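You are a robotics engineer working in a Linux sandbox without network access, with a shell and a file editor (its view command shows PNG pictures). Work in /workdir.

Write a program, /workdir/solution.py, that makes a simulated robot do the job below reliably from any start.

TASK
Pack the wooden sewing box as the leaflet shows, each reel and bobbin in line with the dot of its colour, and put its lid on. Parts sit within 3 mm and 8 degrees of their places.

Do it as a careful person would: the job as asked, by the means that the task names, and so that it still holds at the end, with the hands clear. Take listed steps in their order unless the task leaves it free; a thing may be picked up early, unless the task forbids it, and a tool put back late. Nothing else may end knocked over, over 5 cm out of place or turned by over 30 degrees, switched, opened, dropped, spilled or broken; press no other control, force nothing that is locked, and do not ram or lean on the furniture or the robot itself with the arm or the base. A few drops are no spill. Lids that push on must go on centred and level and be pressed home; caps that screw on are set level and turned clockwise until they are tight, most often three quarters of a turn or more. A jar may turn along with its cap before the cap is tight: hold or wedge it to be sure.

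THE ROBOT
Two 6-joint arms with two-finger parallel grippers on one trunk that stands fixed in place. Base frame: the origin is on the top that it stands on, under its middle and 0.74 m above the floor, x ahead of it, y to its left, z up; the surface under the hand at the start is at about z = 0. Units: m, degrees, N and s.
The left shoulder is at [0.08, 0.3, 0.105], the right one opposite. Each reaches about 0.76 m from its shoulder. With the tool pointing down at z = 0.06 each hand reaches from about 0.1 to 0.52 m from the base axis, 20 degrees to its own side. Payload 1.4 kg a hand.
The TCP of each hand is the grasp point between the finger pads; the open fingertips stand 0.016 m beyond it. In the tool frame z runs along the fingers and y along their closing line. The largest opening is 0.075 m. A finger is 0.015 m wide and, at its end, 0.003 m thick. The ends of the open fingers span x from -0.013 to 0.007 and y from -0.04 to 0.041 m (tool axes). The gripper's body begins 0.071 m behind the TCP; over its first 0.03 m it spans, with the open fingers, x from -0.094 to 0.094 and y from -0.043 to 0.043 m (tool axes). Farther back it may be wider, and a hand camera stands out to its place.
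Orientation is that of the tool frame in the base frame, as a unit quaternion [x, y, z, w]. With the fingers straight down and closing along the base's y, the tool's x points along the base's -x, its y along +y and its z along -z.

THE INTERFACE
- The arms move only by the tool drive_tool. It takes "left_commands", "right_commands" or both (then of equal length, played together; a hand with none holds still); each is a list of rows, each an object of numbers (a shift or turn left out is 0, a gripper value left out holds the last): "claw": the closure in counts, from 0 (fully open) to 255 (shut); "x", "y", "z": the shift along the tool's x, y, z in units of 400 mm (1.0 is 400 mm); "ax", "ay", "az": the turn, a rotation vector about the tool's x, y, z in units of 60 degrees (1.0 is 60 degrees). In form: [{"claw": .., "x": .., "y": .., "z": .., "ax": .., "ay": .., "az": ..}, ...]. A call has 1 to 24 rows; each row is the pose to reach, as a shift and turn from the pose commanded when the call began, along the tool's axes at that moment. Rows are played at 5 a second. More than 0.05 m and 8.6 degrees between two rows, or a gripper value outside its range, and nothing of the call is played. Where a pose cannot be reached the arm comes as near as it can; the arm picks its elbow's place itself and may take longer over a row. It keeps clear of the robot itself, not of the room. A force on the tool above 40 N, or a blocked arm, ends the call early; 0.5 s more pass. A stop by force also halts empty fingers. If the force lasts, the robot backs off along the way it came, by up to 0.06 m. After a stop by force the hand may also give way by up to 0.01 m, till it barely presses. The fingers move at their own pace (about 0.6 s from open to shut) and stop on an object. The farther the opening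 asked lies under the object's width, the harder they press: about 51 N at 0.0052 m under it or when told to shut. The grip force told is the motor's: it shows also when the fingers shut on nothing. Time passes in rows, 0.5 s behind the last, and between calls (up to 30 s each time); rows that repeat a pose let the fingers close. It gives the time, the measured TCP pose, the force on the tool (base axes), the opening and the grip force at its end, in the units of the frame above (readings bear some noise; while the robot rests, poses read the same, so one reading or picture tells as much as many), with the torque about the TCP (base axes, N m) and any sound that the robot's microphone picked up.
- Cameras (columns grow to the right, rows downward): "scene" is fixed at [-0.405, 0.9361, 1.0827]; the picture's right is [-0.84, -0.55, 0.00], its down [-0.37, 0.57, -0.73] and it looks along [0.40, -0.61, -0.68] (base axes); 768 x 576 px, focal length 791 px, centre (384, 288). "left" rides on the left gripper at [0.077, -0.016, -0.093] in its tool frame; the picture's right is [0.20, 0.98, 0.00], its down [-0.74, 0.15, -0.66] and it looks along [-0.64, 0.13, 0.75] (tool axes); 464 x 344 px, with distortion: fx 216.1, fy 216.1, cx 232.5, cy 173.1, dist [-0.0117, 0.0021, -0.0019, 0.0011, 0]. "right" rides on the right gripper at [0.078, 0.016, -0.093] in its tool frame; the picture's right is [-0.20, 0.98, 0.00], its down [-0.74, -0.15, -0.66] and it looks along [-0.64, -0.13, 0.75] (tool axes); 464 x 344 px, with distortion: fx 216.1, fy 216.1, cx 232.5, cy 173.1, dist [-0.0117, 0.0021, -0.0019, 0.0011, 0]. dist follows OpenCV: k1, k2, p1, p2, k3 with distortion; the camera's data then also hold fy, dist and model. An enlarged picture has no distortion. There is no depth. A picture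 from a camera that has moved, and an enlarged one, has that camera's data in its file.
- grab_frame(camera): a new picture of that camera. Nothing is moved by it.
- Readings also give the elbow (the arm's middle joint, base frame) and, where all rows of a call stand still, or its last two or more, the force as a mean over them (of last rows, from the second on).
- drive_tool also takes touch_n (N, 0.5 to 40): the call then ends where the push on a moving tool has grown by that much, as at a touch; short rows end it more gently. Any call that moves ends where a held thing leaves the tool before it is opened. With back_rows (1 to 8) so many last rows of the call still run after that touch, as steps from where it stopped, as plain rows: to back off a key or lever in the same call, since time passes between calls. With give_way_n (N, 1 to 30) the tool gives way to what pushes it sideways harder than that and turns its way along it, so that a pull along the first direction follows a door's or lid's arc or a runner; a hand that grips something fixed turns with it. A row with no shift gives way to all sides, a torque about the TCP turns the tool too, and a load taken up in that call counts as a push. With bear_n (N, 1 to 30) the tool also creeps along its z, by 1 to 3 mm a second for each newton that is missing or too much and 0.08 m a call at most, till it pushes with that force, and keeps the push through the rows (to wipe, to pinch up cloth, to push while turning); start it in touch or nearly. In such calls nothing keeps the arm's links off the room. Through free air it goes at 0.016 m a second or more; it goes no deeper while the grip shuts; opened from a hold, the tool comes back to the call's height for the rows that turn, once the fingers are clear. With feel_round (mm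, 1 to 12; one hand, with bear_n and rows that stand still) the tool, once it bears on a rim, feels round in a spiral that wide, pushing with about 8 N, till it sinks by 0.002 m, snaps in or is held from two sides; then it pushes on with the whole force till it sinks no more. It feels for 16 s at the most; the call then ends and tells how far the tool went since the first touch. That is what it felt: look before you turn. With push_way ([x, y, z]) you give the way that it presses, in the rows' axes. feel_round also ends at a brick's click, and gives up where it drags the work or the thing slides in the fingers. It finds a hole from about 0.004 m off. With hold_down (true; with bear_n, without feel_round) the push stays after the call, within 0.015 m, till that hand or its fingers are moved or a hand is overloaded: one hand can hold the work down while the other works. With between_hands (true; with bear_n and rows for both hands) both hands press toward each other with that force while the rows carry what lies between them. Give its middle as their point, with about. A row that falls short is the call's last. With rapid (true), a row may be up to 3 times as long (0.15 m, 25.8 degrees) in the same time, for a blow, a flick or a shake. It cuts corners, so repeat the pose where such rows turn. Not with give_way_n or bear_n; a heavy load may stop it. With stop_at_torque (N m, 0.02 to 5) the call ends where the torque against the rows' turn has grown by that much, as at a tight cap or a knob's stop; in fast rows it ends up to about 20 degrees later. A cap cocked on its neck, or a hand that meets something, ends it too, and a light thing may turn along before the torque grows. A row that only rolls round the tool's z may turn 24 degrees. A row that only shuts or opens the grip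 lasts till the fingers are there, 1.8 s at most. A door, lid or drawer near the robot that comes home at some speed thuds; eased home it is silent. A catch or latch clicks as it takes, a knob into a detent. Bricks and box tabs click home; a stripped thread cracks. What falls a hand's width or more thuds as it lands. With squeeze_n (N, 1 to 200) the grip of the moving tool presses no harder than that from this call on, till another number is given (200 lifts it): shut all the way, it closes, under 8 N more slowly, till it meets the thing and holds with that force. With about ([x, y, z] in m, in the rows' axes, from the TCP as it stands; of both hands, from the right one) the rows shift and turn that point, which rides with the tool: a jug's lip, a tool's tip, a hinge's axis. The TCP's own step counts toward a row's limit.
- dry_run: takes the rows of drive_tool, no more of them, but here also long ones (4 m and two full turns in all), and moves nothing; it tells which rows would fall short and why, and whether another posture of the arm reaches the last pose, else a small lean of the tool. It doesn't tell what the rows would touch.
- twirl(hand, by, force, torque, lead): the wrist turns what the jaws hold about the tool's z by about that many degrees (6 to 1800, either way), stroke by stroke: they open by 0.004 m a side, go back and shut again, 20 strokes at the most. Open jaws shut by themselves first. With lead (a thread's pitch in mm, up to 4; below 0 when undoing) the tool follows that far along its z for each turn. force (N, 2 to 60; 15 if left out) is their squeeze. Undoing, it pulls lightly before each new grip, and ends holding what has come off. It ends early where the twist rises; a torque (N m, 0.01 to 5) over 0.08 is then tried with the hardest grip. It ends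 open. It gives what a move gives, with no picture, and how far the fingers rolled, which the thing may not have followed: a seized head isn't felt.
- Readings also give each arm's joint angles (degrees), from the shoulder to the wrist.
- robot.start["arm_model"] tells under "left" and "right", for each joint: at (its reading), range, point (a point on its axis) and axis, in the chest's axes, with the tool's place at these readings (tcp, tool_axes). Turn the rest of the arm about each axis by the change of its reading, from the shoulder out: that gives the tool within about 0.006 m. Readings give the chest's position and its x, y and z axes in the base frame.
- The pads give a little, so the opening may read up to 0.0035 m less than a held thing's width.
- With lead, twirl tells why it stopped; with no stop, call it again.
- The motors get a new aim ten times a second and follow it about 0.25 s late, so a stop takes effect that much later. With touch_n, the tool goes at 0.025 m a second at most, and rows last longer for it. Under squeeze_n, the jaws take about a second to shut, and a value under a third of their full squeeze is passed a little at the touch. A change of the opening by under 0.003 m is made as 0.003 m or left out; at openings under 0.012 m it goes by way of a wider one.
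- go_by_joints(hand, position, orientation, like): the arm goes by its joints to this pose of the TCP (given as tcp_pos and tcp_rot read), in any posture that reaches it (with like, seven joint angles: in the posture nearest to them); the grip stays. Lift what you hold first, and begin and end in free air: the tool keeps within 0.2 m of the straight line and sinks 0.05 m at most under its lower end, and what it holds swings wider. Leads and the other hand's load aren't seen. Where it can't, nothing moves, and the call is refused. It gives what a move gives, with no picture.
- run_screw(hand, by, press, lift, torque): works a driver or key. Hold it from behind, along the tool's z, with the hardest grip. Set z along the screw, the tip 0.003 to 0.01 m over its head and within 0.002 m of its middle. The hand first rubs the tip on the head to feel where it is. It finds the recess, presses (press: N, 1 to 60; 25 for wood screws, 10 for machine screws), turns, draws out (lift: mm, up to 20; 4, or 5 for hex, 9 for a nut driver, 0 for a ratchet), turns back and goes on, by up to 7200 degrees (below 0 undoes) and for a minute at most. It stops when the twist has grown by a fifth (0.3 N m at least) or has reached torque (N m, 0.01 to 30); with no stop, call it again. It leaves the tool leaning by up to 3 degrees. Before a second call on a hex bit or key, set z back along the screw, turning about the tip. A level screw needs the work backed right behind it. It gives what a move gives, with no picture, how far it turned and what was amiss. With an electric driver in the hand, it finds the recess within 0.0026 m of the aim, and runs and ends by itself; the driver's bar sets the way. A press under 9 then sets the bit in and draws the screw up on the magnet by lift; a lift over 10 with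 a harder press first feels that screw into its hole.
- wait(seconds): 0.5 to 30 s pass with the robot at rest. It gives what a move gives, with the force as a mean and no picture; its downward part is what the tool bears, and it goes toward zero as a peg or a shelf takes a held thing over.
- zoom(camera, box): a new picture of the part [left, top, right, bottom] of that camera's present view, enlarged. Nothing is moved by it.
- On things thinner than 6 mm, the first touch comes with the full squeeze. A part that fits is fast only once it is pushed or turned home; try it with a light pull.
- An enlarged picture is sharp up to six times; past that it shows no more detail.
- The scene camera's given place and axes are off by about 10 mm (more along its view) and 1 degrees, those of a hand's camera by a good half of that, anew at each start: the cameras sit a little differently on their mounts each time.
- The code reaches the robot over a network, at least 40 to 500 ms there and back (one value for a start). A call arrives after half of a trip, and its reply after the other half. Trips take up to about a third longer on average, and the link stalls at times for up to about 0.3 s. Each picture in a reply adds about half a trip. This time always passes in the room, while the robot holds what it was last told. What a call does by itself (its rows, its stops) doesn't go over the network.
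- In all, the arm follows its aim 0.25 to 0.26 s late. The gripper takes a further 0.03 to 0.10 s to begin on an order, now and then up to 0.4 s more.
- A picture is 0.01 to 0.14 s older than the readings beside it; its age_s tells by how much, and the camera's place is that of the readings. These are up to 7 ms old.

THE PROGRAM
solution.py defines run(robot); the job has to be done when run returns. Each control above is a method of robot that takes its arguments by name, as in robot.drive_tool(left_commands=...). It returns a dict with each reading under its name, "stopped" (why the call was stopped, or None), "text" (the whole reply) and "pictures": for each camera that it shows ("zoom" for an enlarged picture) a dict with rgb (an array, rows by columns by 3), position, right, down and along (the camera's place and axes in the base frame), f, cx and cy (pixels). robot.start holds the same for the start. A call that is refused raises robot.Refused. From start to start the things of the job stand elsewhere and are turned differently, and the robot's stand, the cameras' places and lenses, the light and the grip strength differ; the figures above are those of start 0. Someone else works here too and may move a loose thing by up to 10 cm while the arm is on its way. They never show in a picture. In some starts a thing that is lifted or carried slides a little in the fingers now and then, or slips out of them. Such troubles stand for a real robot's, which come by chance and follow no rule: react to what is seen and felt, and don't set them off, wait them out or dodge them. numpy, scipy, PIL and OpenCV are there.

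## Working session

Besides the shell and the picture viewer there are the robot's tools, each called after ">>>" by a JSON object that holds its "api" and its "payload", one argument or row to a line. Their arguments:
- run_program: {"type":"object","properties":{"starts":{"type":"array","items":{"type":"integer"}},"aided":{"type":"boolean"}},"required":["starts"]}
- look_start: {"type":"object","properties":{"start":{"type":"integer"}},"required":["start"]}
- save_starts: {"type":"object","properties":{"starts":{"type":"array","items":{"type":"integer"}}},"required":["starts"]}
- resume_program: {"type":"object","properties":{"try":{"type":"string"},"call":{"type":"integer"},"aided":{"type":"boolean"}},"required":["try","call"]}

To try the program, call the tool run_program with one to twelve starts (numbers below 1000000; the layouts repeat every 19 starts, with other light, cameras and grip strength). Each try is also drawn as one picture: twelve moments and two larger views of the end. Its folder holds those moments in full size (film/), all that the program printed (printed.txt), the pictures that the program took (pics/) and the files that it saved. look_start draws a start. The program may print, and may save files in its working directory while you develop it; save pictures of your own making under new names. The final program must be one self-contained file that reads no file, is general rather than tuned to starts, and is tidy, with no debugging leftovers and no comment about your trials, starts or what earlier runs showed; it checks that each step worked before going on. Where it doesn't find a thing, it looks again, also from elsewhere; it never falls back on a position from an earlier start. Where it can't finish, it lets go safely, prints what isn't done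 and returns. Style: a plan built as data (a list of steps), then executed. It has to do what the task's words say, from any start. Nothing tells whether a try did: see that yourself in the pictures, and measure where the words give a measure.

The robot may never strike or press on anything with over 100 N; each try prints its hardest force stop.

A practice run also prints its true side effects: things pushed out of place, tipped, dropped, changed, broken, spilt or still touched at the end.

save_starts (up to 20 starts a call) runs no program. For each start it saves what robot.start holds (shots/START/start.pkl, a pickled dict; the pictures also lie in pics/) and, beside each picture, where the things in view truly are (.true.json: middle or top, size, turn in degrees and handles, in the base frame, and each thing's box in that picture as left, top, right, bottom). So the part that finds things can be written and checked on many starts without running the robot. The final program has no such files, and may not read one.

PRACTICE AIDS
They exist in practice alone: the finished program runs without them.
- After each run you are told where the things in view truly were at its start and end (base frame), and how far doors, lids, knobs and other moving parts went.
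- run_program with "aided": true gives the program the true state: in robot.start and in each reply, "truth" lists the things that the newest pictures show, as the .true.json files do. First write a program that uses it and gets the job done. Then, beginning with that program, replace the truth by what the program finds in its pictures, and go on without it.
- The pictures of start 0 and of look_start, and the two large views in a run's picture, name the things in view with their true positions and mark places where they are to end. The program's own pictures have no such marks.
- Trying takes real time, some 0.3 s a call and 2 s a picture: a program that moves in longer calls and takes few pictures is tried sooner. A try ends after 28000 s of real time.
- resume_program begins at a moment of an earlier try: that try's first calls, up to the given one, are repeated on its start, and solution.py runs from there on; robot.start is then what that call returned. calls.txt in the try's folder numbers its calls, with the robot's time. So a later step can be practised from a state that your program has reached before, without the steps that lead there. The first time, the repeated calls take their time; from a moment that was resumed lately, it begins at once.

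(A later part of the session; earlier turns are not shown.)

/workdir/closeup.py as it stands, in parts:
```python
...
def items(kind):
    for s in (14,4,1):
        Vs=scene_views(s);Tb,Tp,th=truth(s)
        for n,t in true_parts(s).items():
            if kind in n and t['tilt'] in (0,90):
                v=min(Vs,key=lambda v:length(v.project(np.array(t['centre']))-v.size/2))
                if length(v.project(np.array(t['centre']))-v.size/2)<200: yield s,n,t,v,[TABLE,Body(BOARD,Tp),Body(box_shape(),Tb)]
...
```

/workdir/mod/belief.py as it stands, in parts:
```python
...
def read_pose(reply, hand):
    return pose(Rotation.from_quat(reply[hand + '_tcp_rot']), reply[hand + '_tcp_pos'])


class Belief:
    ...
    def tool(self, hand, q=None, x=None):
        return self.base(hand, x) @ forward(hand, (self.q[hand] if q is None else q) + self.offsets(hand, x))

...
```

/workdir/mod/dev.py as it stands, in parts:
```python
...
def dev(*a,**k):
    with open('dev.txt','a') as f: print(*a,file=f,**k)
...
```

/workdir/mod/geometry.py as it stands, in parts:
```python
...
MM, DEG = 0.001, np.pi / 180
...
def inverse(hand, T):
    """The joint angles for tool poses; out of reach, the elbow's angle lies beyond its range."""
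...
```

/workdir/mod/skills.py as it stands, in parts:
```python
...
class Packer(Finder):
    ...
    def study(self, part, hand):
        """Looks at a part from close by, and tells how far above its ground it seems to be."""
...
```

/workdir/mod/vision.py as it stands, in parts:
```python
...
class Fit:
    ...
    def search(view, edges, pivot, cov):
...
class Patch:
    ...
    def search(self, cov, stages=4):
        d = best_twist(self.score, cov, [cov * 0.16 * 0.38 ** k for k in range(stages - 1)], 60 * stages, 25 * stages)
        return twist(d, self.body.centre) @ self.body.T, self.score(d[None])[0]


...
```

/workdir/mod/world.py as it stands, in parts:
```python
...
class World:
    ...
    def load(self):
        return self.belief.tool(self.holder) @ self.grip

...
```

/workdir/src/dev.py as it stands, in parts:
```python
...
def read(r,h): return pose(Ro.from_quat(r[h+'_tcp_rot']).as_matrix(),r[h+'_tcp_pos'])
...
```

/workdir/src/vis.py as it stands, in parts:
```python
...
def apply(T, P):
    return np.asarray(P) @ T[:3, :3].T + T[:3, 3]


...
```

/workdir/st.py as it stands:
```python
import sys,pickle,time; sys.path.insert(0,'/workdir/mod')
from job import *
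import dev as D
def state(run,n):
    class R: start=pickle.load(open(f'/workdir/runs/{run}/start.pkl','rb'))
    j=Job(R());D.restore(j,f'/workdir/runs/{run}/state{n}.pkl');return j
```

```bash
cd /workdir && export OMP_NUM_THREADS=1 && cat > t1.py <<'E'
from st import *
j=state('034_start1022',387)
f=open('runs/034_start1022/log.pkl','rb');L={}
while True:
    try: n,a,o=pickle.load(f);L[n]=(a,o)
    except EOFError: break
b=j.belief
for n in (389,394,399,408,413,418,423,428,433,438):
    a,o=L[n]
    q=inverse('left',read_pose(o,'left'));qr=inverse('right',read_pose(o,'right'))
    T=b.tool('left',q);w=o['left_opening']
    print(n,w,apply(T,np.array([(0,-w/2,0.016),(0,w/2,0.016),(-0.094,-0.043,-0.071),(-0.088,-w/2-0.027,-0.061),(0.083,-0.016,-0.1)]))/MM .real if 0 else (apply(T,np.array([(0,-w/2,0.016),(0,w/2,0.016),(-0.094,-0.043,-0.071),(-0.088,-w/2-0.027,-0.061),(0.083,-0.016,-0.1)]))/MM).ravel())
print(qr/DEG,b.tool('right',qr)[:3,3]/MM,o['right_opening'])
E
python t1.py
python - <<'E'
from PIL import Image
ims=[Image.open(f'/workdir/runs/034_start1022/{p}') for p in ('pics/408_zoom.png','film/11_638s.png')]
W=sum(i.width for i in ims);im=Image.new('RGB',(W,max(i.height for i in ims)));x=0
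for i in ims: im.paste(i,(x,0));x+=i.width
im.save('/workdir/v/a.png')
E
```

```text
389 0.0748 [  78.6 -201.7   59.6   50.  -132.8   53.5  188.  -157.9  110.1  188.1 -181.6  104.5   30.1 -186.5  194.6]
394 0.0748 [  82.1 -200.8   58.2   52.5 -132.4   52.3  190.6 -155.7  109.4  191.1 -179.4  103.7   32.8 -187.1  193.1]
399 0.0748 [  82.9 -200.    57.4   53.6 -131.3   51.8  192.4 -155.4  106.8  192.7 -179.1  101.1   35.7 -185.7  193. ]
408 0.0748 [  82.2 -200.4   58.    53.1 -131.8   52.2  191.7 -155.9  107.6  191.9 -179.7  102.    34.7 -185.9  193.4]
413 0.0748 [  83.4 -199.7   57.9   54.2 -131.2   51.3  186.1 -155.9  120.9  187.3 -179.4  114.5   21.  -190.4  187.6]
418 0.0748 [  82.6 -199.2   58.1   53.4 -130.6   51.9  186.2 -155.6  119.9  187.2 -179.1  113.4   21.9 -190.1  188.6]
423 0.0748 [  80.2 -198.1   57.7   51.3 -129.3   52.7  190.6 -154.3  106.1  190.6 -178.   100.4   34.6 -184.   193.8]
428 0.0748 [  82.8 -199.4   57.3   53.5 -130.8   51.3  192.  -154.4  107.3  192.3 -178.1  101.8   34.7 -184.6  192.5]
433 0.0748 [  83.  -199.8   57.8   53.8 -131.2   51.6  192.1 -155.   108.   192.4 -178.8  102.4   34.6 -184.9  192.8]
438 0.0748 [  82.5 -198.8   57.5   53.1 -130.2   52.   191.9 -154.   106.9  192.2 -177.7  101.2   35.3 -184.6  193.1]
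[ -1.2 -60.2 119.7  80.3   0.6  -0.7] [ 150.5 -304.3  193.5] 0.0408
```

View /workdir/v/a.png

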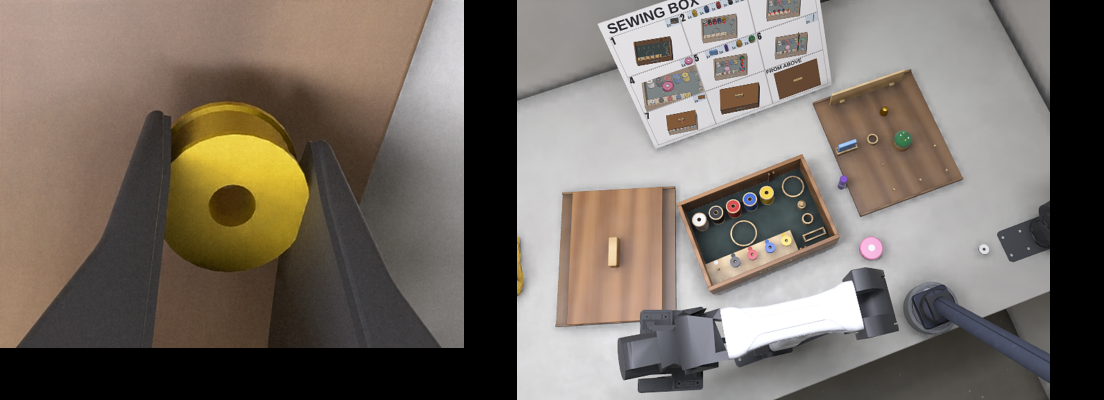

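```bash
cd /workdir && grep -v DRY runs/034_start1039/dev.txt | head -30 | cut -c1-200; echo ...; grep -v DRY runs/034_start1039/dev.txt | awk '/^white bobbin/{f=1} f' | head -70 | cut -c1-200; cat evwb.py
```

```text
calibrate left 0.91 [-0.8 -4.5 -3.4  0.2 -0.4 -1.2]
calibrate right 0.95 [-1.2 -4.5 -4.9  0.3  0.2  1.1]
calibrate scene 0.49 [-6.5  1.2  4.8  0.1 -0.7  0.4]
calibrate scene 0.69 [-13.6   7.6 -11.1   0.3  -0.8  -0.6]
  rectangle scene 0.89 [311.9 130.9  -5. ]
  rectangle scene 0.73 [ 315.2 -165.4    0.4]
  rectangle scene 0.42 [270.8 453.6   0.2]
  rectangle left 0.89 [275.8 451.7   2.8]
dots ('white', 'black', 'red', 'blue', 'yellow') [0 1 2 3 4]
red reel 53 72 126
    0.93/0.84 0.93/0.83 seen 0.66 study [-4.7 -2.9  5. ] tilt 0.3 TRUE [ 0.5  0.7 -0.6] t0
  take left cost 0.9 room 16.6 above 0.6
  down [1.1 0.7 0.3] [-0.   0.1 -0.2  0.2 -0.   0.1]
  grip 28.5 30.0 [ 0.1  1.2 -1.1]
    0.86/0.72 0.94/0.70 seen 0.99 load [-1.2  0.3 -1.2] [-0.3 -0.5  0.2] TRUE [ 0.3  1.4 -2.1] t0
  put cost 0.2 room 7.7 True [361.1 165.2   8.6]
    box 0.82    0.90/0.75 0.90/0.76 seen 0.99 load [ 0.7 -0.2 -0.4] [ 0.3  0.8 -0.1] TRUE [-0.6  1.1 -0.5] t1
    box 0.83    0.92/0.72 0.92/0.71 seen 0.99 load [ 0.8 -0.2 -0.5] [ 0.3  0.7 -0.1] TRUE [-0.3  1.  -0.2] t0
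  hover [0. 0. 0.] [-0.8 -0.4 -0.1] 2.3
  in 21.1 lag -0.0 [-0.6  0.2 -0. ] 21.1 [-0.3 -0.8 -0.5]
  in 12.1 lag 0.8 [-0.6  0.7  0. ] 12.9 [ 0.  -0.8  0.4]
  in 3.1 lag -0.1 [-0.4  0.4 -0.1] 3.0 [ 0.4 -0.3  0.4]
  in -2.0 lag 1.6 [-0.5  0.5 -0.1] -0.4 [0.  0.4 2.7]
    0.92/0.80 0.92/0.79 seen 1.00 seat red reel [-0.3 -0.4  0.1] tilt 0.1 TRUE [-0.3  0.4 -0.6] t0
blue reel 86 143 186
    0.93/0.77 0.93/0.77 seen 0.95 study [-0.5 -0.3  0.4] tilt 0.0 TRUE [ 0.5  0.8 -0.5] t0
  take right cost 1.6 room 22.2 above 0.5
  down [0.7 0.4 0.3] [-0.1 -0.1 -0.1  0.   0.1 -0.1]
  grip 28.8 30.0 [0.6 0.1 0.8]
    0.85/0.52 0.85/0.51 seen 1.00 load [-1.7 -0.2 -1.1] [-0.6 -0.1  0.3] TRUE [ 0.9 -1.2 -2.2] t1
...
white bobbin 406 649 725
    0.42/0.00 0.75/0.00 seen 1.00 study [12.9 -8.9  1.3] tilt 53.8 TRUE [-53.9 201.1  -1.3] t0
TROUBLE the white bobbin is not seen where it was 412
  landmark 0.90
black bobbin 416 665 739
    0.63/0.66 0.63/0.66 seen 1.00 study [ 0.1 -0.  -0.7] tilt 0.3 TRUE [ 1.2 -0.3  0.2] t0
  take right cost 2.7 room 6.3 above -0.0
  down [0.1 1.5 0.4] [-0.  -0.3  0.1 -0.1  0.1 -0.1]
  grip 19.2 20.0 [ 1.1 -0.3  0.8]
    0.73/0.76 0.73/0.77 seen 0.97 load [-0.7 -0.4  0.3] [-0.1 -0.1  0.1] TRUE [ 0.1  0.  -0.4] t1
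  put cost 2.6 room 4.7 True [254.  202.4  32.1]
    box 0.74    0.91/0.73 0.91/0.73 seen 0.97 load [ 0.1  0.  -0.1] [-0.1 -0.   0. ] TRUE [-0.5 -1.3 -0.2] t1
    box 0.71    0.80/0.76 0.80/0.75 seen 0.97 load [-0. -0. -0.] [ 0. -0. -0.] TRUE [-0.3 -0.9 -0.2] t0
  hover [0. 0. 0.] [ 0.1  0.5 -0.2] 0.7
  in 4.2 lag 3.9 [-1.4  0.1 -0. ] 8.1 [0.2 1.8 0.9]
    box 0.72    0.71/0.78 0.71/0.78 seen 0.97 load [ 0.   0.  -0.1] [-0.1 -0.1  0.1] TRUE [-0.2 -1.2 -0.3] t0
  BLOCKED [-0.5  0.3  0.1] rest 2.8 felt [-1.4  0.1 -0. ] 1.1
  hover [1. 0. 0.] [ 0.3 -0.1  0. ] 1.7
  in 4.2 lag 5.0 [-0.8 -0.6  0. ] 9.3 [1.3 1.  2.1]
    box 0.72    0.77/0.76 0.77/0.76 seen 0.97 load [ 0.   0.  -0.1] [-0.1 -0.1  0.1] TRUE [-1.  -0.8  0.1] t0
  BLOCKED [-0.1  0.1  0.1] rest 2.2 felt [-0.8 -0.6  0. ] -0.1
  hover [2. 0. 0.] [ 0.3 -0.   0.1] 4.2
  in 4.2 lag 4.2 [-0.6 -0.3  0.1] 8.6 [0.7 0.1 2.2]
    box 0.73    0.69/0.76 0.69/0.76 seen 0.97 load [-0.  0. -0.] [-0.1 -0.2  0.1] TRUE [-0.1 -1.6 -0.2] t1
  BLOCKED [0.  0.2 0.2] rest 2.9 felt [-0.6 -0.3  0.1] 0.6
  hover [ 2.  -0.5  0. ] [-0.3  0.4  0. ] 6.2
  in 4.2 lag 4.0 [-0.1  0.1 -0.1] 8.4 [-1.8 -4.7  0. ]
    box 0.73    0.71/0.76 0.71/0.75 seen 0.97 load [-0.1  0.  -0.1] [-0.1 -0.4  0.1] TRUE [ 0.2 -1.7 -0.2] t1
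  BLOCKED [-0.1 -0.1  0. ] rest 1.9 felt [-0.1  0.1 -0.1] 0.8
  hover [ 2.5 -0.5  0. ] [-0.1  0.1 -0.1] 4.1
  in 4.2 lag 7.3 [ 0.2  0.2 -0.2] 11.7 [0.1 1.4 2.3]
    box 0.71    0.72/0.77 0.73/0.76 seen 0.97 load [-0.1 -0.  -0.1] [-0.1 -0.7  0. ] TRUE [-0.  -1.3  0. ] t1
  BLOCKED [ 1.2  1.3 -0.2] rest 0.1 felt [ 0.2  0.2 -0.2] -2.5
  hover [ 2.5 -0.5  0. ] [-0.6 -0.2 -0. ] 1.6
  in 4.2 lag 6.7 [ 1.6 -0.7 -0. ] 11.0 [1.1 1.2 1.7]
    box 0.73    0.74/0.76 0.74/0.76 seen 0.97 load [-0.1 -0.  -0. ] [-0.1 -0.7  0.1] TRUE [-0.6 -1.3  0.1] t0
  BLOCKED [ 2.3 -0.1  0. ] rest 0.2 felt [ 1.6 -0.7 -0. ] -1.8
  hover [-2.5  0.5  0. ] [ 0.5  0.8 -0. ] -0.3
  in 3.9 lag 4.7 [-2.1 -0.7 -0.1] 8.7 [1.5 0.4 2.1]
    box 0.71    0.74/0.75 0.74/0.75 seen 0.97 load [-0.   0.  -0.1] [-0.1 -0.7  0.1] TRUE [-0.6 -1.7 -0.4] t0
  BLOCKED [-1.1 -0.2 -0.1] rest 2.7 felt [-2.1 -0.7 -0.1] 0.5
  hover [-3.   0.5  0. ] [ 0.1 -0.4  0. ] 3.5
  in 4.2 lag 3.8 [-1.8 -0.6  0. ] 8.0 [ 1.5 -0.8  2.4]
    box 0.71    0.78/0.76 0.78/0.76 seen 0.97 load [ 0.   0.  -0.2] [-0.2 -0.7  0.1] TRUE [-0.6 -1.7  0.1] t0
  BLOCKED [-1.  -0.2 -0. ] rest 3.2 felt [-1.8 -0.6  0. ] 1.2
  hover [-3.   0.5  0. ] [0.4 0.6 0. ] 2.6
  in 4.2 lag 6.9 [-3.7  0.3 -0.2] 11.3 [ 0.   0.  -0.5]
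    box 0.71    0.76/0.76 0.76/0.76 seen 0.97 load [-0.   0.  -0.1] [-0.2 -0.6  0.1] TRUE [-0.7 -1.5  0. ] t0
  BLOCKED [-2.9  0.9 -0.1] rest 0.1 felt [-3.7  0.3 -0.2] -2.1
  hover [ 2.5 -1.   0. ] [-0.9 -1.  -0.1] 4.7
  in 4.2 lag 6.2 [ 0.  -2.1  0.1] 10.5 [-0.5 -1.3  1.7]
    box 0.74    0.71/0.77 0.71/0.77 seen 0.97 load [-0.1  0.  -0.2] [-0.2 -0.8  0.1] TRUE [-0.8 -1.1  0.1] t1
  BLOCKED [ 0.3 -1.8  0.2] rest 0.2 felt [ 0.  -2.1  0.1] -1.3
  hover [ 3.  -0.5  0. ] [-0.3 -0.2  0.3] 1.6
  in 4.2 lag 6.3 [ 2.8  0.1 -0.1] 10.6 [-0.2 -2.7  0.1]
    box 0.71    0.75/0.77 0.75/0.77 seen 0.97 load [-0.1  0.  -0.2] [-0.1 -1.   0.1] TRUE [-0.5 -1.1 -0. ] t1
  BLOCKED [ 3.5 -0.2 -0. ] rest 0.1 felt [ 2.8  0.1 -0.1] -1.4
  hover [-3.  0.  0.] [ 0.9  0.7 -0.2] 1.7
  in 4.2 lag 3.3 [-1.4 -0.7 -0.2] 7.5 [ 0.6 -0.5  2.6]
  pressed 12 [-1.8 -1.7 -1.7] [-0.1 -1.2 12.9]
  after 2.8
  pressed 19 [-3.  -4.6 -4.8] [ 0.7 -1.1 21.6]
  after 2.4
  pressed 26 [ -2.8  -5.9 -11.1] [ 1.  -0.4 27.6]
  after 3.3
    0.75/0.73 0.75/0.74 seen 1.00 seat black bobbin [-0.2  0.7  0.3] tilt 0.1 TRUE [-0.7 -0.6  0.1] t0
white bobbin 507 791 944
  hunt white bobbin [279.9 164.4  18.7] 0.53 8
  hunt white bobbin [451.5 376.6  10.3] 0.56 9
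  found white bobbin [451.5 350.3  10. ] [-1.  0. -0.]
from st import *
import glob,re,os,vision
from dv import load
new=vision.balanced
old=lambda rgb,gain:np.minimum(rgb*gain,255*gain.min()).astype(np.float32)
np.set_printoptions(precision=2)
for run in sys.argv[1:]:
    n=min(int(re.findall(r'state(\d+)',f)[0]) for f in glob.glob(f'/workdir/runs/{run}/state*.pkl'))
    fs=[f[:-4] for f in sorted(glob.glob(f'/workdir/runs/{run}/pics/*.png')) if f.endswith(('left.png','right.png')) and 0<int(os.path.basename(f)[:3])<n][:14]
    res={}
    for k,fn in enumerate((old,new)):
        vision.balanced=fn;j=state(run,n)
        for f in fs:
            name=f.split('_')[-1];v=View(name,load(f),j.gain[name]);j.belief.q=dict(PARKED)
            j.belief.moved(name,inverse(name,v.T@inv(j.belief.origin[name])));v.tool,v.opening=j.belief.tool(name),WIDE
            j.belief.frame(v)
            for l,sc in j.align(v).items(): res.setdefault((l,name),[[],[]])[k].append((0,sc))
            for p in j.parts.values():
                if p.T is not None and p.name!='lid' and v.shows(v.project(p.body.corners)).all():
                    o=j.scenery(v,p)
                    if Patch(v,p.body,o,p.kind.colour).seen>0.7:
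                        s=Sighting(v,p.body,o,p.kind.colour,spread(2,1));res.setdefault((p.kind.colour,name),[[],[]])[k].append((s.match,s.score))
    print(run,'; '.join(f'{c} {h[0]} {np.mean(a,0)}>{np.mean(b,0)-np.mean(a,0)}' for (c,h),(a,b) in sorted(res.items()) if a and b and np.abs(np.mean(b,0)-np.mean(a,0)).max()>0.025),flush=True)
```

```bash
cd /workdir && python - <<'E'
import glob,re
for f in sorted(glob.glob('runs/0[23]*/dev.txt')):
    cur=None
    L=open(f).read().split('\n')
    for i,l in enumerate(L):
        m=re.match(r'^([a-z ]+) \d+ \d+ \d+$',l)
        if m: cur=m.group(1)
        if 'BLOCKED' in l and cur and 'bobbin' in cur and int(f[5:8])>=24: print(f[5:-8],cur,l)
E
grep -v DRY runs/034_start1039/dev.txt | awk '/^white bobbin 507/{f=1} f' | head -60 | cut -c1-200
```

```text
025_start6 black bobbin   BLOCKED [-0.9  0.1 -0. ] rest 3.4 felt [-2.8 -0.   0. ] 1.2
025_start6 black bobbin   BLOCKED [-0.9  2.8  0. ] rest -0.0 felt [-2.3  2.1  0.3] -2.6
025_start6 black bobbin   BLOCKED [ 1.2  0.3 -0. ] rest 0.0 felt [0.1 0.3 0. ] -2.3
025_start6 black bobbin   BLOCKED [-0.9 -0.4 -0.3] rest 2.4 felt [-2.2 -1.  -0.2] -0.2
025_start6 black bobbin   BLOCKED [-0.3  0.3  0.2] rest 3.1 felt [-1.   0.2  0.3] 0.7
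025_start6 black bobbin   BLOCKED [-0.1  0.2  0.1] rest 1.2 felt [-1.  -0.7  0.2] -1.0
025_start6 black bobbin   BLOCKED [ 3.7  0.1 -0. ] rest 0.0 felt [2.9 0.2 0.1] -1.7
025_start6 black bobbin   BLOCKED [-1.4 -0.3  0. ] rest 1.3 felt [-2.1 -1.   0. ] 0.2
025_start6 black bobbin   BLOCKED [-1.4 -0.6 -0.3] rest 1.1 felt [-2.4 -0.6 -0.2] -0.6
025_start6 black bobbin   BLOCKED [-3.9 -0.8 -0.1] rest 0.0 felt [-4.7 -0.5 -0. ] -1.4
025_start6 black bobbin   BLOCKED [ 1.2 -1.2  0.2] rest 0.1 felt [ 0.7 -0.9  0.2] -0.9
025_start6 black bobbin   BLOCKED [ 1.   2.5 -0.1] rest 0.0 felt [ 0.6  2.  -0. ] -1.1
025_start6 black bobbin   BLOCKED [2.  0.  0.2] rest 0.0 felt [1.3 0.9 0.3] -1.6
025_start6 black bobbin   BLOCKED [-1.3 -0.7 -0.1] rest 1.1 felt [-2.2 -1.2 -0. ] -0.3
025_start8 black bobbin   BLOCKED [ 1.2  1.4 -0. ] rest 0.0 felt [-0.   0.9 -0. ] -0.1
025_start8 black bobbin   BLOCKED [-0.9  0.5  0.3] rest 1.1 felt [-1.9  0.1  0.2] 1.0
028_start191 white bobbin   BLOCKED [-0.7 -0.2  0.1] rest 0.5 felt [-0.4 -0.4  0. ] 1.1
034_start1004 yellow bobbin   BLOCKED [-0.4 -0.2 -0.2] rest 1.4 felt [-0.8 -0.6 -0.1] 1.2
034_start1018 yellow bobbin   BLOCKED [0.9 1.9 0. ] rest 0.1 felt [ 0.3  2.1 -0. ] 0.5
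034_start1025 yellow bobbin   BLOCKED [-0.1 -0.6  0. ] rest 1.3 felt [-0.2 -0.4 -0. ] 0.8
034_start1039 black bobbin   BLOCKED [-0.5  0.3  0.1] rest 2.8 felt [-1.4  0.1 -0. ] 1.1
034_start1039 black bobbin   BLOCKED [-0.1  0.1  0.1] rest 2.2 felt [-0.8 -0.6  0. ] -0.1
034_start1039 black bobbin   BLOCKED [0.  0.2 0.2] rest 2.9 felt [-0.6 -0.3  0.1] 0.6
034_start1039 black bobbin   BLOCKED [-0.1 -0.1  0. ] rest 1.9 felt [-0.1  0.1 -0.1] 0.8
034_start1039 black bobbin   BLOCKED [ 1.2  1.3 -0.2] rest 0.1 felt [ 0.2  0.2 -0.2] -2.5
034_start1039 black bobbin   BLOCKED [ 2.3 -0.1  0. ] rest 0.2 felt [ 1.6 -0.7 -0. ] -1.8
034_start1039 black bobbin   BLOCKED [-1.1 -0.2 -0.1] rest 2.7 felt [-2.1 -0.7 -0.1] 0.5
034_start1039 black bobbin   BLOCKED [-1.  -0.2 -0. ] rest 3.2 felt [-1.8 -0.6  0. ] 1.2
034_start1039 black bobbin   BLOCKED [-2.9  0.9 -0.1] rest 0.1 felt [-3.7  0.3 -0.2] -2.1
034_start1039 black bobbin   BLOCKED [ 0.3 -1.8  0.2] rest 0.2 felt [ 0.  -2.1  0.1] -1.3
034_start1039 black bobbin   BLOCKED [ 3.5 -0.2 -0. ] rest 0.1 felt [ 2.8  0.1 -0.1] -1.4
white bobbin 507 791 944
  hunt white bobbin [279.9 164.4  18.7] 0.53 8
  hunt white bobbin [451.5 376.6  10.3] 0.56 9
  found white bobbin [451.5 350.3  10. ] [-1.  0. -0.]
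    0.72/0.09 0.31/0.12 seen 1.00 study [-1.5  1.2 -0.3] tilt 89.9 TRUE [-199.2 -149.5   28.3] t0
TROUBLE the white bobbin is not seen where it was 543
  landmark 0.87
white bobbin 545 846 1001
  hunt white bobbin [450.8 390.3   9.4] 0.55 0
  found white bobbin [449.  394.2  10.3] [-1.  0. -0.]
    0.86/0.08 0.72/0.11 seen 1.00 study [1.9 0.3 1.6] tilt 89.3 TRUE [-200.2 -192.5   26.1] t0
  take left cost 7.4 room 26.8 above 1.7
  down [2.4 1.1 3.5] [-0.1 -0.1 -0.2  0.3  0.  -0.1]
TROUBLE the fingers missed the white bobbin 561
  landmark 0.87
white bobbin 563 872 1025
  hunt white bobbin [442.9 517.9   9.6] 0.55 0
  found white bobbin [443.1 509.9  10.1] [-1.  0. -0.]
    0.78/0.05 0.86/0.02 seen 1.00 study [-2.1 -0.5 -1.6] tilt 89.8 TRUE [-190.3 -307.4   29.5] t0
TROUBLE the white bobbin is not seen where it was 575
  landmark 0.88
white bobbin 577 891 1043
  hunt white bobbin [443.4 521.6   9.7] 0.51 0
  found white bobbin [443.4 516.5  10.5] [-1.  0. -0.]
    0.82/0.02 0.73/0.10 seen 1.00 study [ 0.  -0.1  0. ] tilt 89.4 TRUE [-192.7 -314.4   27.5] t0
TROUBLE the white bobbin is not seen where it was 589
  landmark 0.87
white bobbin 591 915 1066
  hunt white bobbin [369.9 645.4   9.7] 0.53 0
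  hunt white bobbin [438.4 555.7  12.4] 0.49 1
  found white bobbin [446.  527.3   9.8] [-1. -0. -0.]
    0.86/0.02 0.87/0.05 seen 1.00 study [1.4 0.7 1.3] tilt 89.6 TRUE [-196.7 -326.    26.9] t0
TROUBLE the white bobbin is not seen where it was 610
  landmark 0.86
white bobbin 612 949 1100
  hunt white bobbin [443.3 463.   12.9] 0.62 0
  found white bobbin [445.6 468.4  10.1] [-1. -0. -0.]
    0.78/0.05 0.74/0.06 seen 1.00 study [-2.8 -0.8 -1.7] tilt 89.5 TRUE [-192.1 -265.6   29.6] t0
TROUBLE the white bobbin is not seen where it was 624
  landmark 0.87
white bobbin 626 973 1124
  hunt white bobbin [443.9 504.8  10.2] 0.58 0
  found white bobbin [447.  519.3  10.2] [-1. -0.  0.]
    0.86/0.03 0.85/0.06 seen 1.00 study [ 0.7 -0.2  0.5] tilt 89.7 TRUE [-197.  -317.1   27.3] t0
TROUBLE the white bobbin is not seen where it was 638
  landmark 0.88
white bobbin 640 996 1144
  hunt white bobbin [450.9 377.1  10.1] 0.52 0
  found white bobbin [451.1 367.    9.6] [-1.  0. -0.]
    0.86/0.05 0.72/0.11 seen 1.00 study [ 2.5 -1.4  1.7] tilt 89.0 TRUE [-202.8 -163.6   26.8] t0
  take left cost 10.1 room 19.0 above 1.0
  down [4.1 0.7 5.2] [ 0.  -0.  -0.2  0.3 -0.1 -0.1]
TROUBLE the fingers missed the white bobbin 656
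  landmark 0.87
white bobbin 658 1026 1168
  hunt white bobbin [450.9 428.2  10. ] 0.55 0
  found white bobbin [447.7 464.2  10.1] [-1. -0. -0.]
    0.79/0.05 0.65/0.09 seen 1.00 study [-2.  -0.7 -1.5] tilt 89.6 TRUE [-195.  -261.4   29.4] t0
TROUBLE the white bobbin is not seen where it was 670
  landmark 0.86
```

```bash
cd /workdir && python - <<'E'
import glob,re,collections,numpy as np
S=collections.defaultdict(list)
for f in sorted(glob.glob('runs/0[23]*/dev.txt')):
    cur=None
    if int(f[5:8])<22: continue
    for l in open(f).read().split('\n'):
        m=re.match(r'^([a-z ]+) \d+ \d+ \d+$',l)
        if m: cur=m.group(1)
        m=re.search(r'(-?[\d.]+)/([\d.]+) (-?[\d.]+)/([\d.]+) seen ([\d.]+) study.*TRUE \[(.*)\]',l)
        if m:
            a=list(map(float,m.groups()[:5]));t=np.array(m.group(6).split(),float)
            far=a[3]+0.5*a[2]>a[1]+0.5*a[0]+0.1
            if np.linalg.norm(t[:2])<4: S[cur].append((a[3] if far else a[1],a[2] if far else a[0],a[4],f[5:-8]))
for k,v in S.items():
    v.sort();print(k,len(v),'median',v[len(v)//2][:2],v[:4])
E
```

```text
red reel 26 median (0.76, 0.91) [(0.66, 0.85, 1.0, '034_start1004'), (0.69, 0.88, 1.0, '022_start3'), (0.69, 0.93, 1.0, '034_start1021'), (0.7, 0.93, 1.0, '028_start198')]
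yellow reel 25 median (0.74, 0.9) [(0.62, 0.95, 1.0, '034_start1022'), (0.64, 0.98, 1.0, '028_start198'), (0.65, 0.99, 1.0, '025_start8'), (0.65, 0.99, 1.0, '028_start198')]
blue reel 25 median (0.76, 0.93) [(0.64, 0.92, 1.0, '034_start1022'), (0.67, 0.82, 1.0, '034_start1036'), (0.7, 0.91, 1.0, '028_start196'), (0.71, 0.95, 0.99, '022_start0')]
black reel 24 median (0.77, 0.87) [(0.59, 0.81, 1.0, '034_start1036'), (0.72, 0.91, 1.0, '025_start6'), (0.73, 0.9, 1.0, '025_start9'), (0.74, 0.8, 1.0, '025_start17')]
white reel 30 median (0.71, 0.93) [(0.53, 0.95, 1.0, '034_start1039'), (0.55, 0.78, 1.0, '022_start7'), (0.57, 0.89, 1.0, '034_start1004'), (0.6, 0.95, 1.0, '025_start17')]
yellow bobbin 19 median (0.89, 0.73) [(0.64, 0.99, 1.0, '034_start1004'), (0.66, 0.73, 1.0, '034_start1008'), (0.67, 0.96, 1.0, '034_start1025'), (0.72, 0.78, 1.0, '034_start1039')]
white bobbin 25 median (0.84, 0.76) [(0.66, 0.9, 1.0, '034_start1025'), (0.69, 0.78, 1.0, '022_start12'), (0.69, 1.0, 1.0, '025_start6'), (0.72, 0.76, 1.0, '022_start7')]
blue bobbin 22 median (0.8, 0.94) [(0.54, 0.97, 1.0, '022_start12'), (0.67, 0.91, 1.0, '025_start17'), (0.72, 0.96, 1.0, '034_start1021'), (0.73, 0.96, 1.0, '034_start1022')]
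red bobbin 23 median (0.77, 0.98) [(0.62, 0.97, 1.0, '025_start6'), (0.63, 0.95, 1.0, '022_start3'), (0.65, 0.95, 1.0, '022_start0'), (0.66, 0.94, 1.0, '022_start12')]
black bobbin 32 median (0.77, 0.95) [(0.0, 0.0, 0.0, '034_start1018'), (0.0, 0.0, 0.0, '034_start1018'), (0.62, 0.52, 1.0, '025_start6'), (0.66, 0.63, 1.0, '034_start1039')]
tape measure 16 median (0.84, 0.97) [(0.68, 0.96, 1.0, '033_start1011'), (0.7, 0.95, 1.0, '025_start4'), (0.7, 0.96, 1.0, '022_start3'), (0.75, 0.94, 1.0, '033_start1008')]
chalk 24 median (0.86, 0.92) [(0.68, 0.98, 1.0, '022_start7'), (0.82, 0.92, 0.85, '034_start1018'), (0.82, 0.93, 0.94, '034_start1036'), (0.82, 0.93, 0.95, '034_start1008')]
pincushion 23 median (0.76, 0.88) [(0.63, 0.88, 1.0, '025_start17'), (0.64, 0.82, 1.0, '025_start4'), (0.64, 0.89, 1.0, '024_start17'), (0.65, 0.9, 1.0, '022_start12')]
thimble 39 median (0.71, 0.93) [(0.53, 0.96, 1.0, '025_start9'), (0.53, 0.97, 1.0, '034_start1004'), (0.57, 0.87, 1.0, '034_start1008'), (0.59, 0.92, 1.0, '025_start4')]
needle tube 20 median (0.79, 0.96) [(0.63, 0.89, 1.0, '034_start1018'), (0.66, 0.81, 0.54, '034_start1021'), (0.73, 0.85, 1.0, '034_start1008'), (0.73, 0.97, 1.0, '034_start1008')]
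divider 2 median (0.8, 0.77) [(0.78, 0.74, 0.58, '022_start0'), (0.8, 0.77, 0.74, '022_start7')]
```

```bash
cd /workdir && grep -v DRY runs/034_start1018/dev.txt | awk '/^black bobbin/{f=1} f' | head -30 | cut -c1-260; grep -B6 -A6 "fell short" runs/034_start1036/dev.txt runs/034_start1018/dev.txt | cut -c1-400
```

```text
black bobbin 350 513 592
    0.00/0.00 0.00/0.00 seen 0.00 study [0. 0. 0.] tilt 0.2 TRUE [-0.7  0.3  0.7] t0
TROUBLE the black bobbin is not seen where it was 358
  landmark 0.87
black bobbin 360 530 608
  hunt black bobbin [518.3 -79.    5.3] 0.82 0
  found black bobbin [518.1 -79.    5.7] [ 0. -0.  1.]
    0.00/0.00 0.00/0.00 seen 0.00 study [0. 0. 0.] tilt 0.2 TRUE [0.3 0.2 0.3] t0
  take right cost 12.7 room 1.8 above 0.0
  down [ 0.7 -1.  -0.2] [-0.1  0.1 -0.4  0.2  0.   0.1]
  grip 19.2 20.0 [-0.8  1.9 -1. ]
    0.98/1.00 0.99/1.00 seen 0.25 load [ 0.4 -0.3 -0.3] [-0.2 -0.2  0. ] TRUE [-1.6  0.3  1.7] t0
  put cost 4.5 room 16.6 False [210. 120.   0.]
    0.88/0.63 0.87/0.65 seen 0.96 load [ 0.1  0.  -0.1] [-0.2 -0.5  0. ] TRUE [ 7.2 -4.4 -1.4] t0
  stop 4.430027696089589
black bobbin 387 570 647
    0.96/0.69 0.96/0.72 seen 1.00 study [ 4.7 -3.5  0.2] tilt 0.2 TRUE [ 0.6 -0.3  0. ] t0
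  take left cost 0.5 room 17.1 above 0.2
  down [-1.1 -0.  -0.1] [-0.2 -0.3 -0.   0.1 -0.  -0.1]
  grip 18.9 20.0 [0.  0.4 0.9]
    0.85/0.67 0.86/0.67 seen 0.91 load [-2.2  0.3  0.9] [ 0.3 -0.9 -0. ] TRUE [0.1 2.7 0.8] t0
  put cost 0.4 room 4.8 True [285.6 296.3  32.1]
    box 0.87    0.92/0.55 0.91/0.52 seen 0.91 load [ 0.  -0.  -0.1] [-0.1 -0.4  0. ] TRUE [-0.4 -1.3  1.3] t0
    box 0.84    0.76/0.59 0.72/0.51 seen 0.91 load [-0.  0.  0.] [-0.2 -0.3  0. ] TRUE [-0.6 -1.2  0.9] t2
  hover [0. 0. 0.] [0.3 0.4 0.2] 1.4
  in 4.2 lag 1.2 [-0.5  0.6  0.2] 5.4 [ 0.  -0.9  2.2]
  in -2.0 lag 4.2 [0.1 1.  0.1] 2.2 [ 0.2 -1.   5. ]
  pressed 12 [-0.8  1.2 -2.2] [-1.8  0.  12.8]
  after -0.5
    0.78/0.54 0.80/0.58 seen 0.99 seat black bobbin [-0.2 -0.4 -0.2] tilt 0.4 TRUE [-0.4 -1.3  0.1] t1
runs/034_start1036/dev.txt-  pressed 12 [ 0.2  0.4 -2.6] [-2.   1.  11.8]
runs/034_start1036/dev.txt-  after -0.8
runs/034_start1036/dev.txt-    0.94/0.75 0.94/0.86 seen 0.98 seat red bobbin [0.3 0.2 0.1] tilt 0.2 TRUE [-0.6  0.6  0.1] t1
runs/034_start1036/dev.txt-white bobbin 314 485 523
runs/034_start1036/dev.txt-    0.72/0.34 0.79/0.93 seen 1.00 study [-2.7 -2.1  5.5] tilt 3.2 TRUE [ 0.7 -1.1 -4.9] t0
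runs/034_start1036/dev.txt-  take left cost 2.0 room 46.5 above 0.0
runs/034_start1036/dev.txt:TROUBLE the left arm fell short 322
runs/034_start1036/dev.txt-  landmark 0.84
runs/034_start1036/dev.txt-white bobbin 324 503 539
runs/034_start1036/dev.txt-    0.83/0.40 0.84/0.42 seen 1.00 study [ 1.1 -1.9  1.7] tilt 0.9 TRUE [ 2.1  4.5 -6.7] t0
runs/034_start1036/dev.txt-  take left cost 2.9 room 16.5 above 0.0
runs/034_start1036/dev.txt-  down [-0.1 -0.7  0.7] [-0.  -0.  -0.3  0.1 -0.1 -0.1]
runs/034_start1036/dev.txt-  grip 19.5 20.0 [1.1 0.4 2. ]
--
runs/034_start1018/dev.txt-  in 4.2 lag 2.1 [-0.6  0.4 -0. ] 6.3 [-1.  -0.5  2.4]
runs/034_start1018/dev.txt-  in -2.0 lag 6.4 [-0.7  0.6  0.1] 4.4 [ 0.9 -1.4  6.5]
runs/034_start1018/dev.txt-  pressed 12 [-0.3 -0.7 -1.1] [ 0.9 -0.5 14. ]
runs/034_start1018/dev.txt-  after 0.6
runs/034_start1018/dev.txt-    0.71/0.90 0.71/0.91 seen 0.88 seat white bobbin [0.2 0.8 0.8] tilt 0.3 TRUE [0.6 0.2 0.1] t1
runs/034_start1018/dev.txt-blue bobbin 273 395 440
runs/034_start1018/dev.txt:TROUBLE the left arm fell short 277
runs/034_start1018/dev.txt-  landmark 0.88
runs/034_start1018/dev.txt-yellow bobbin 278 406 450
runs/034_start1018/dev.txt-    0.80/0.96 0.80/0.98 seen 1.00 study [ 0.3 -0.2  0.1] tilt 1.0 TRUE [-0.1 -0.3  0.1] t0
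runs/034_start1018/dev.txt-  take left cost 1.6 room 7.8 above 0.1
runs/034_start1018/dev.txt-  down [1.1 0.9 0.8] [ 0.  -0.2 -0.3  0.2  0.   0.1]
runs/034_start1018/dev.txt-  grip 19.5 20.0 [-0.3  0.9  0.3]
```

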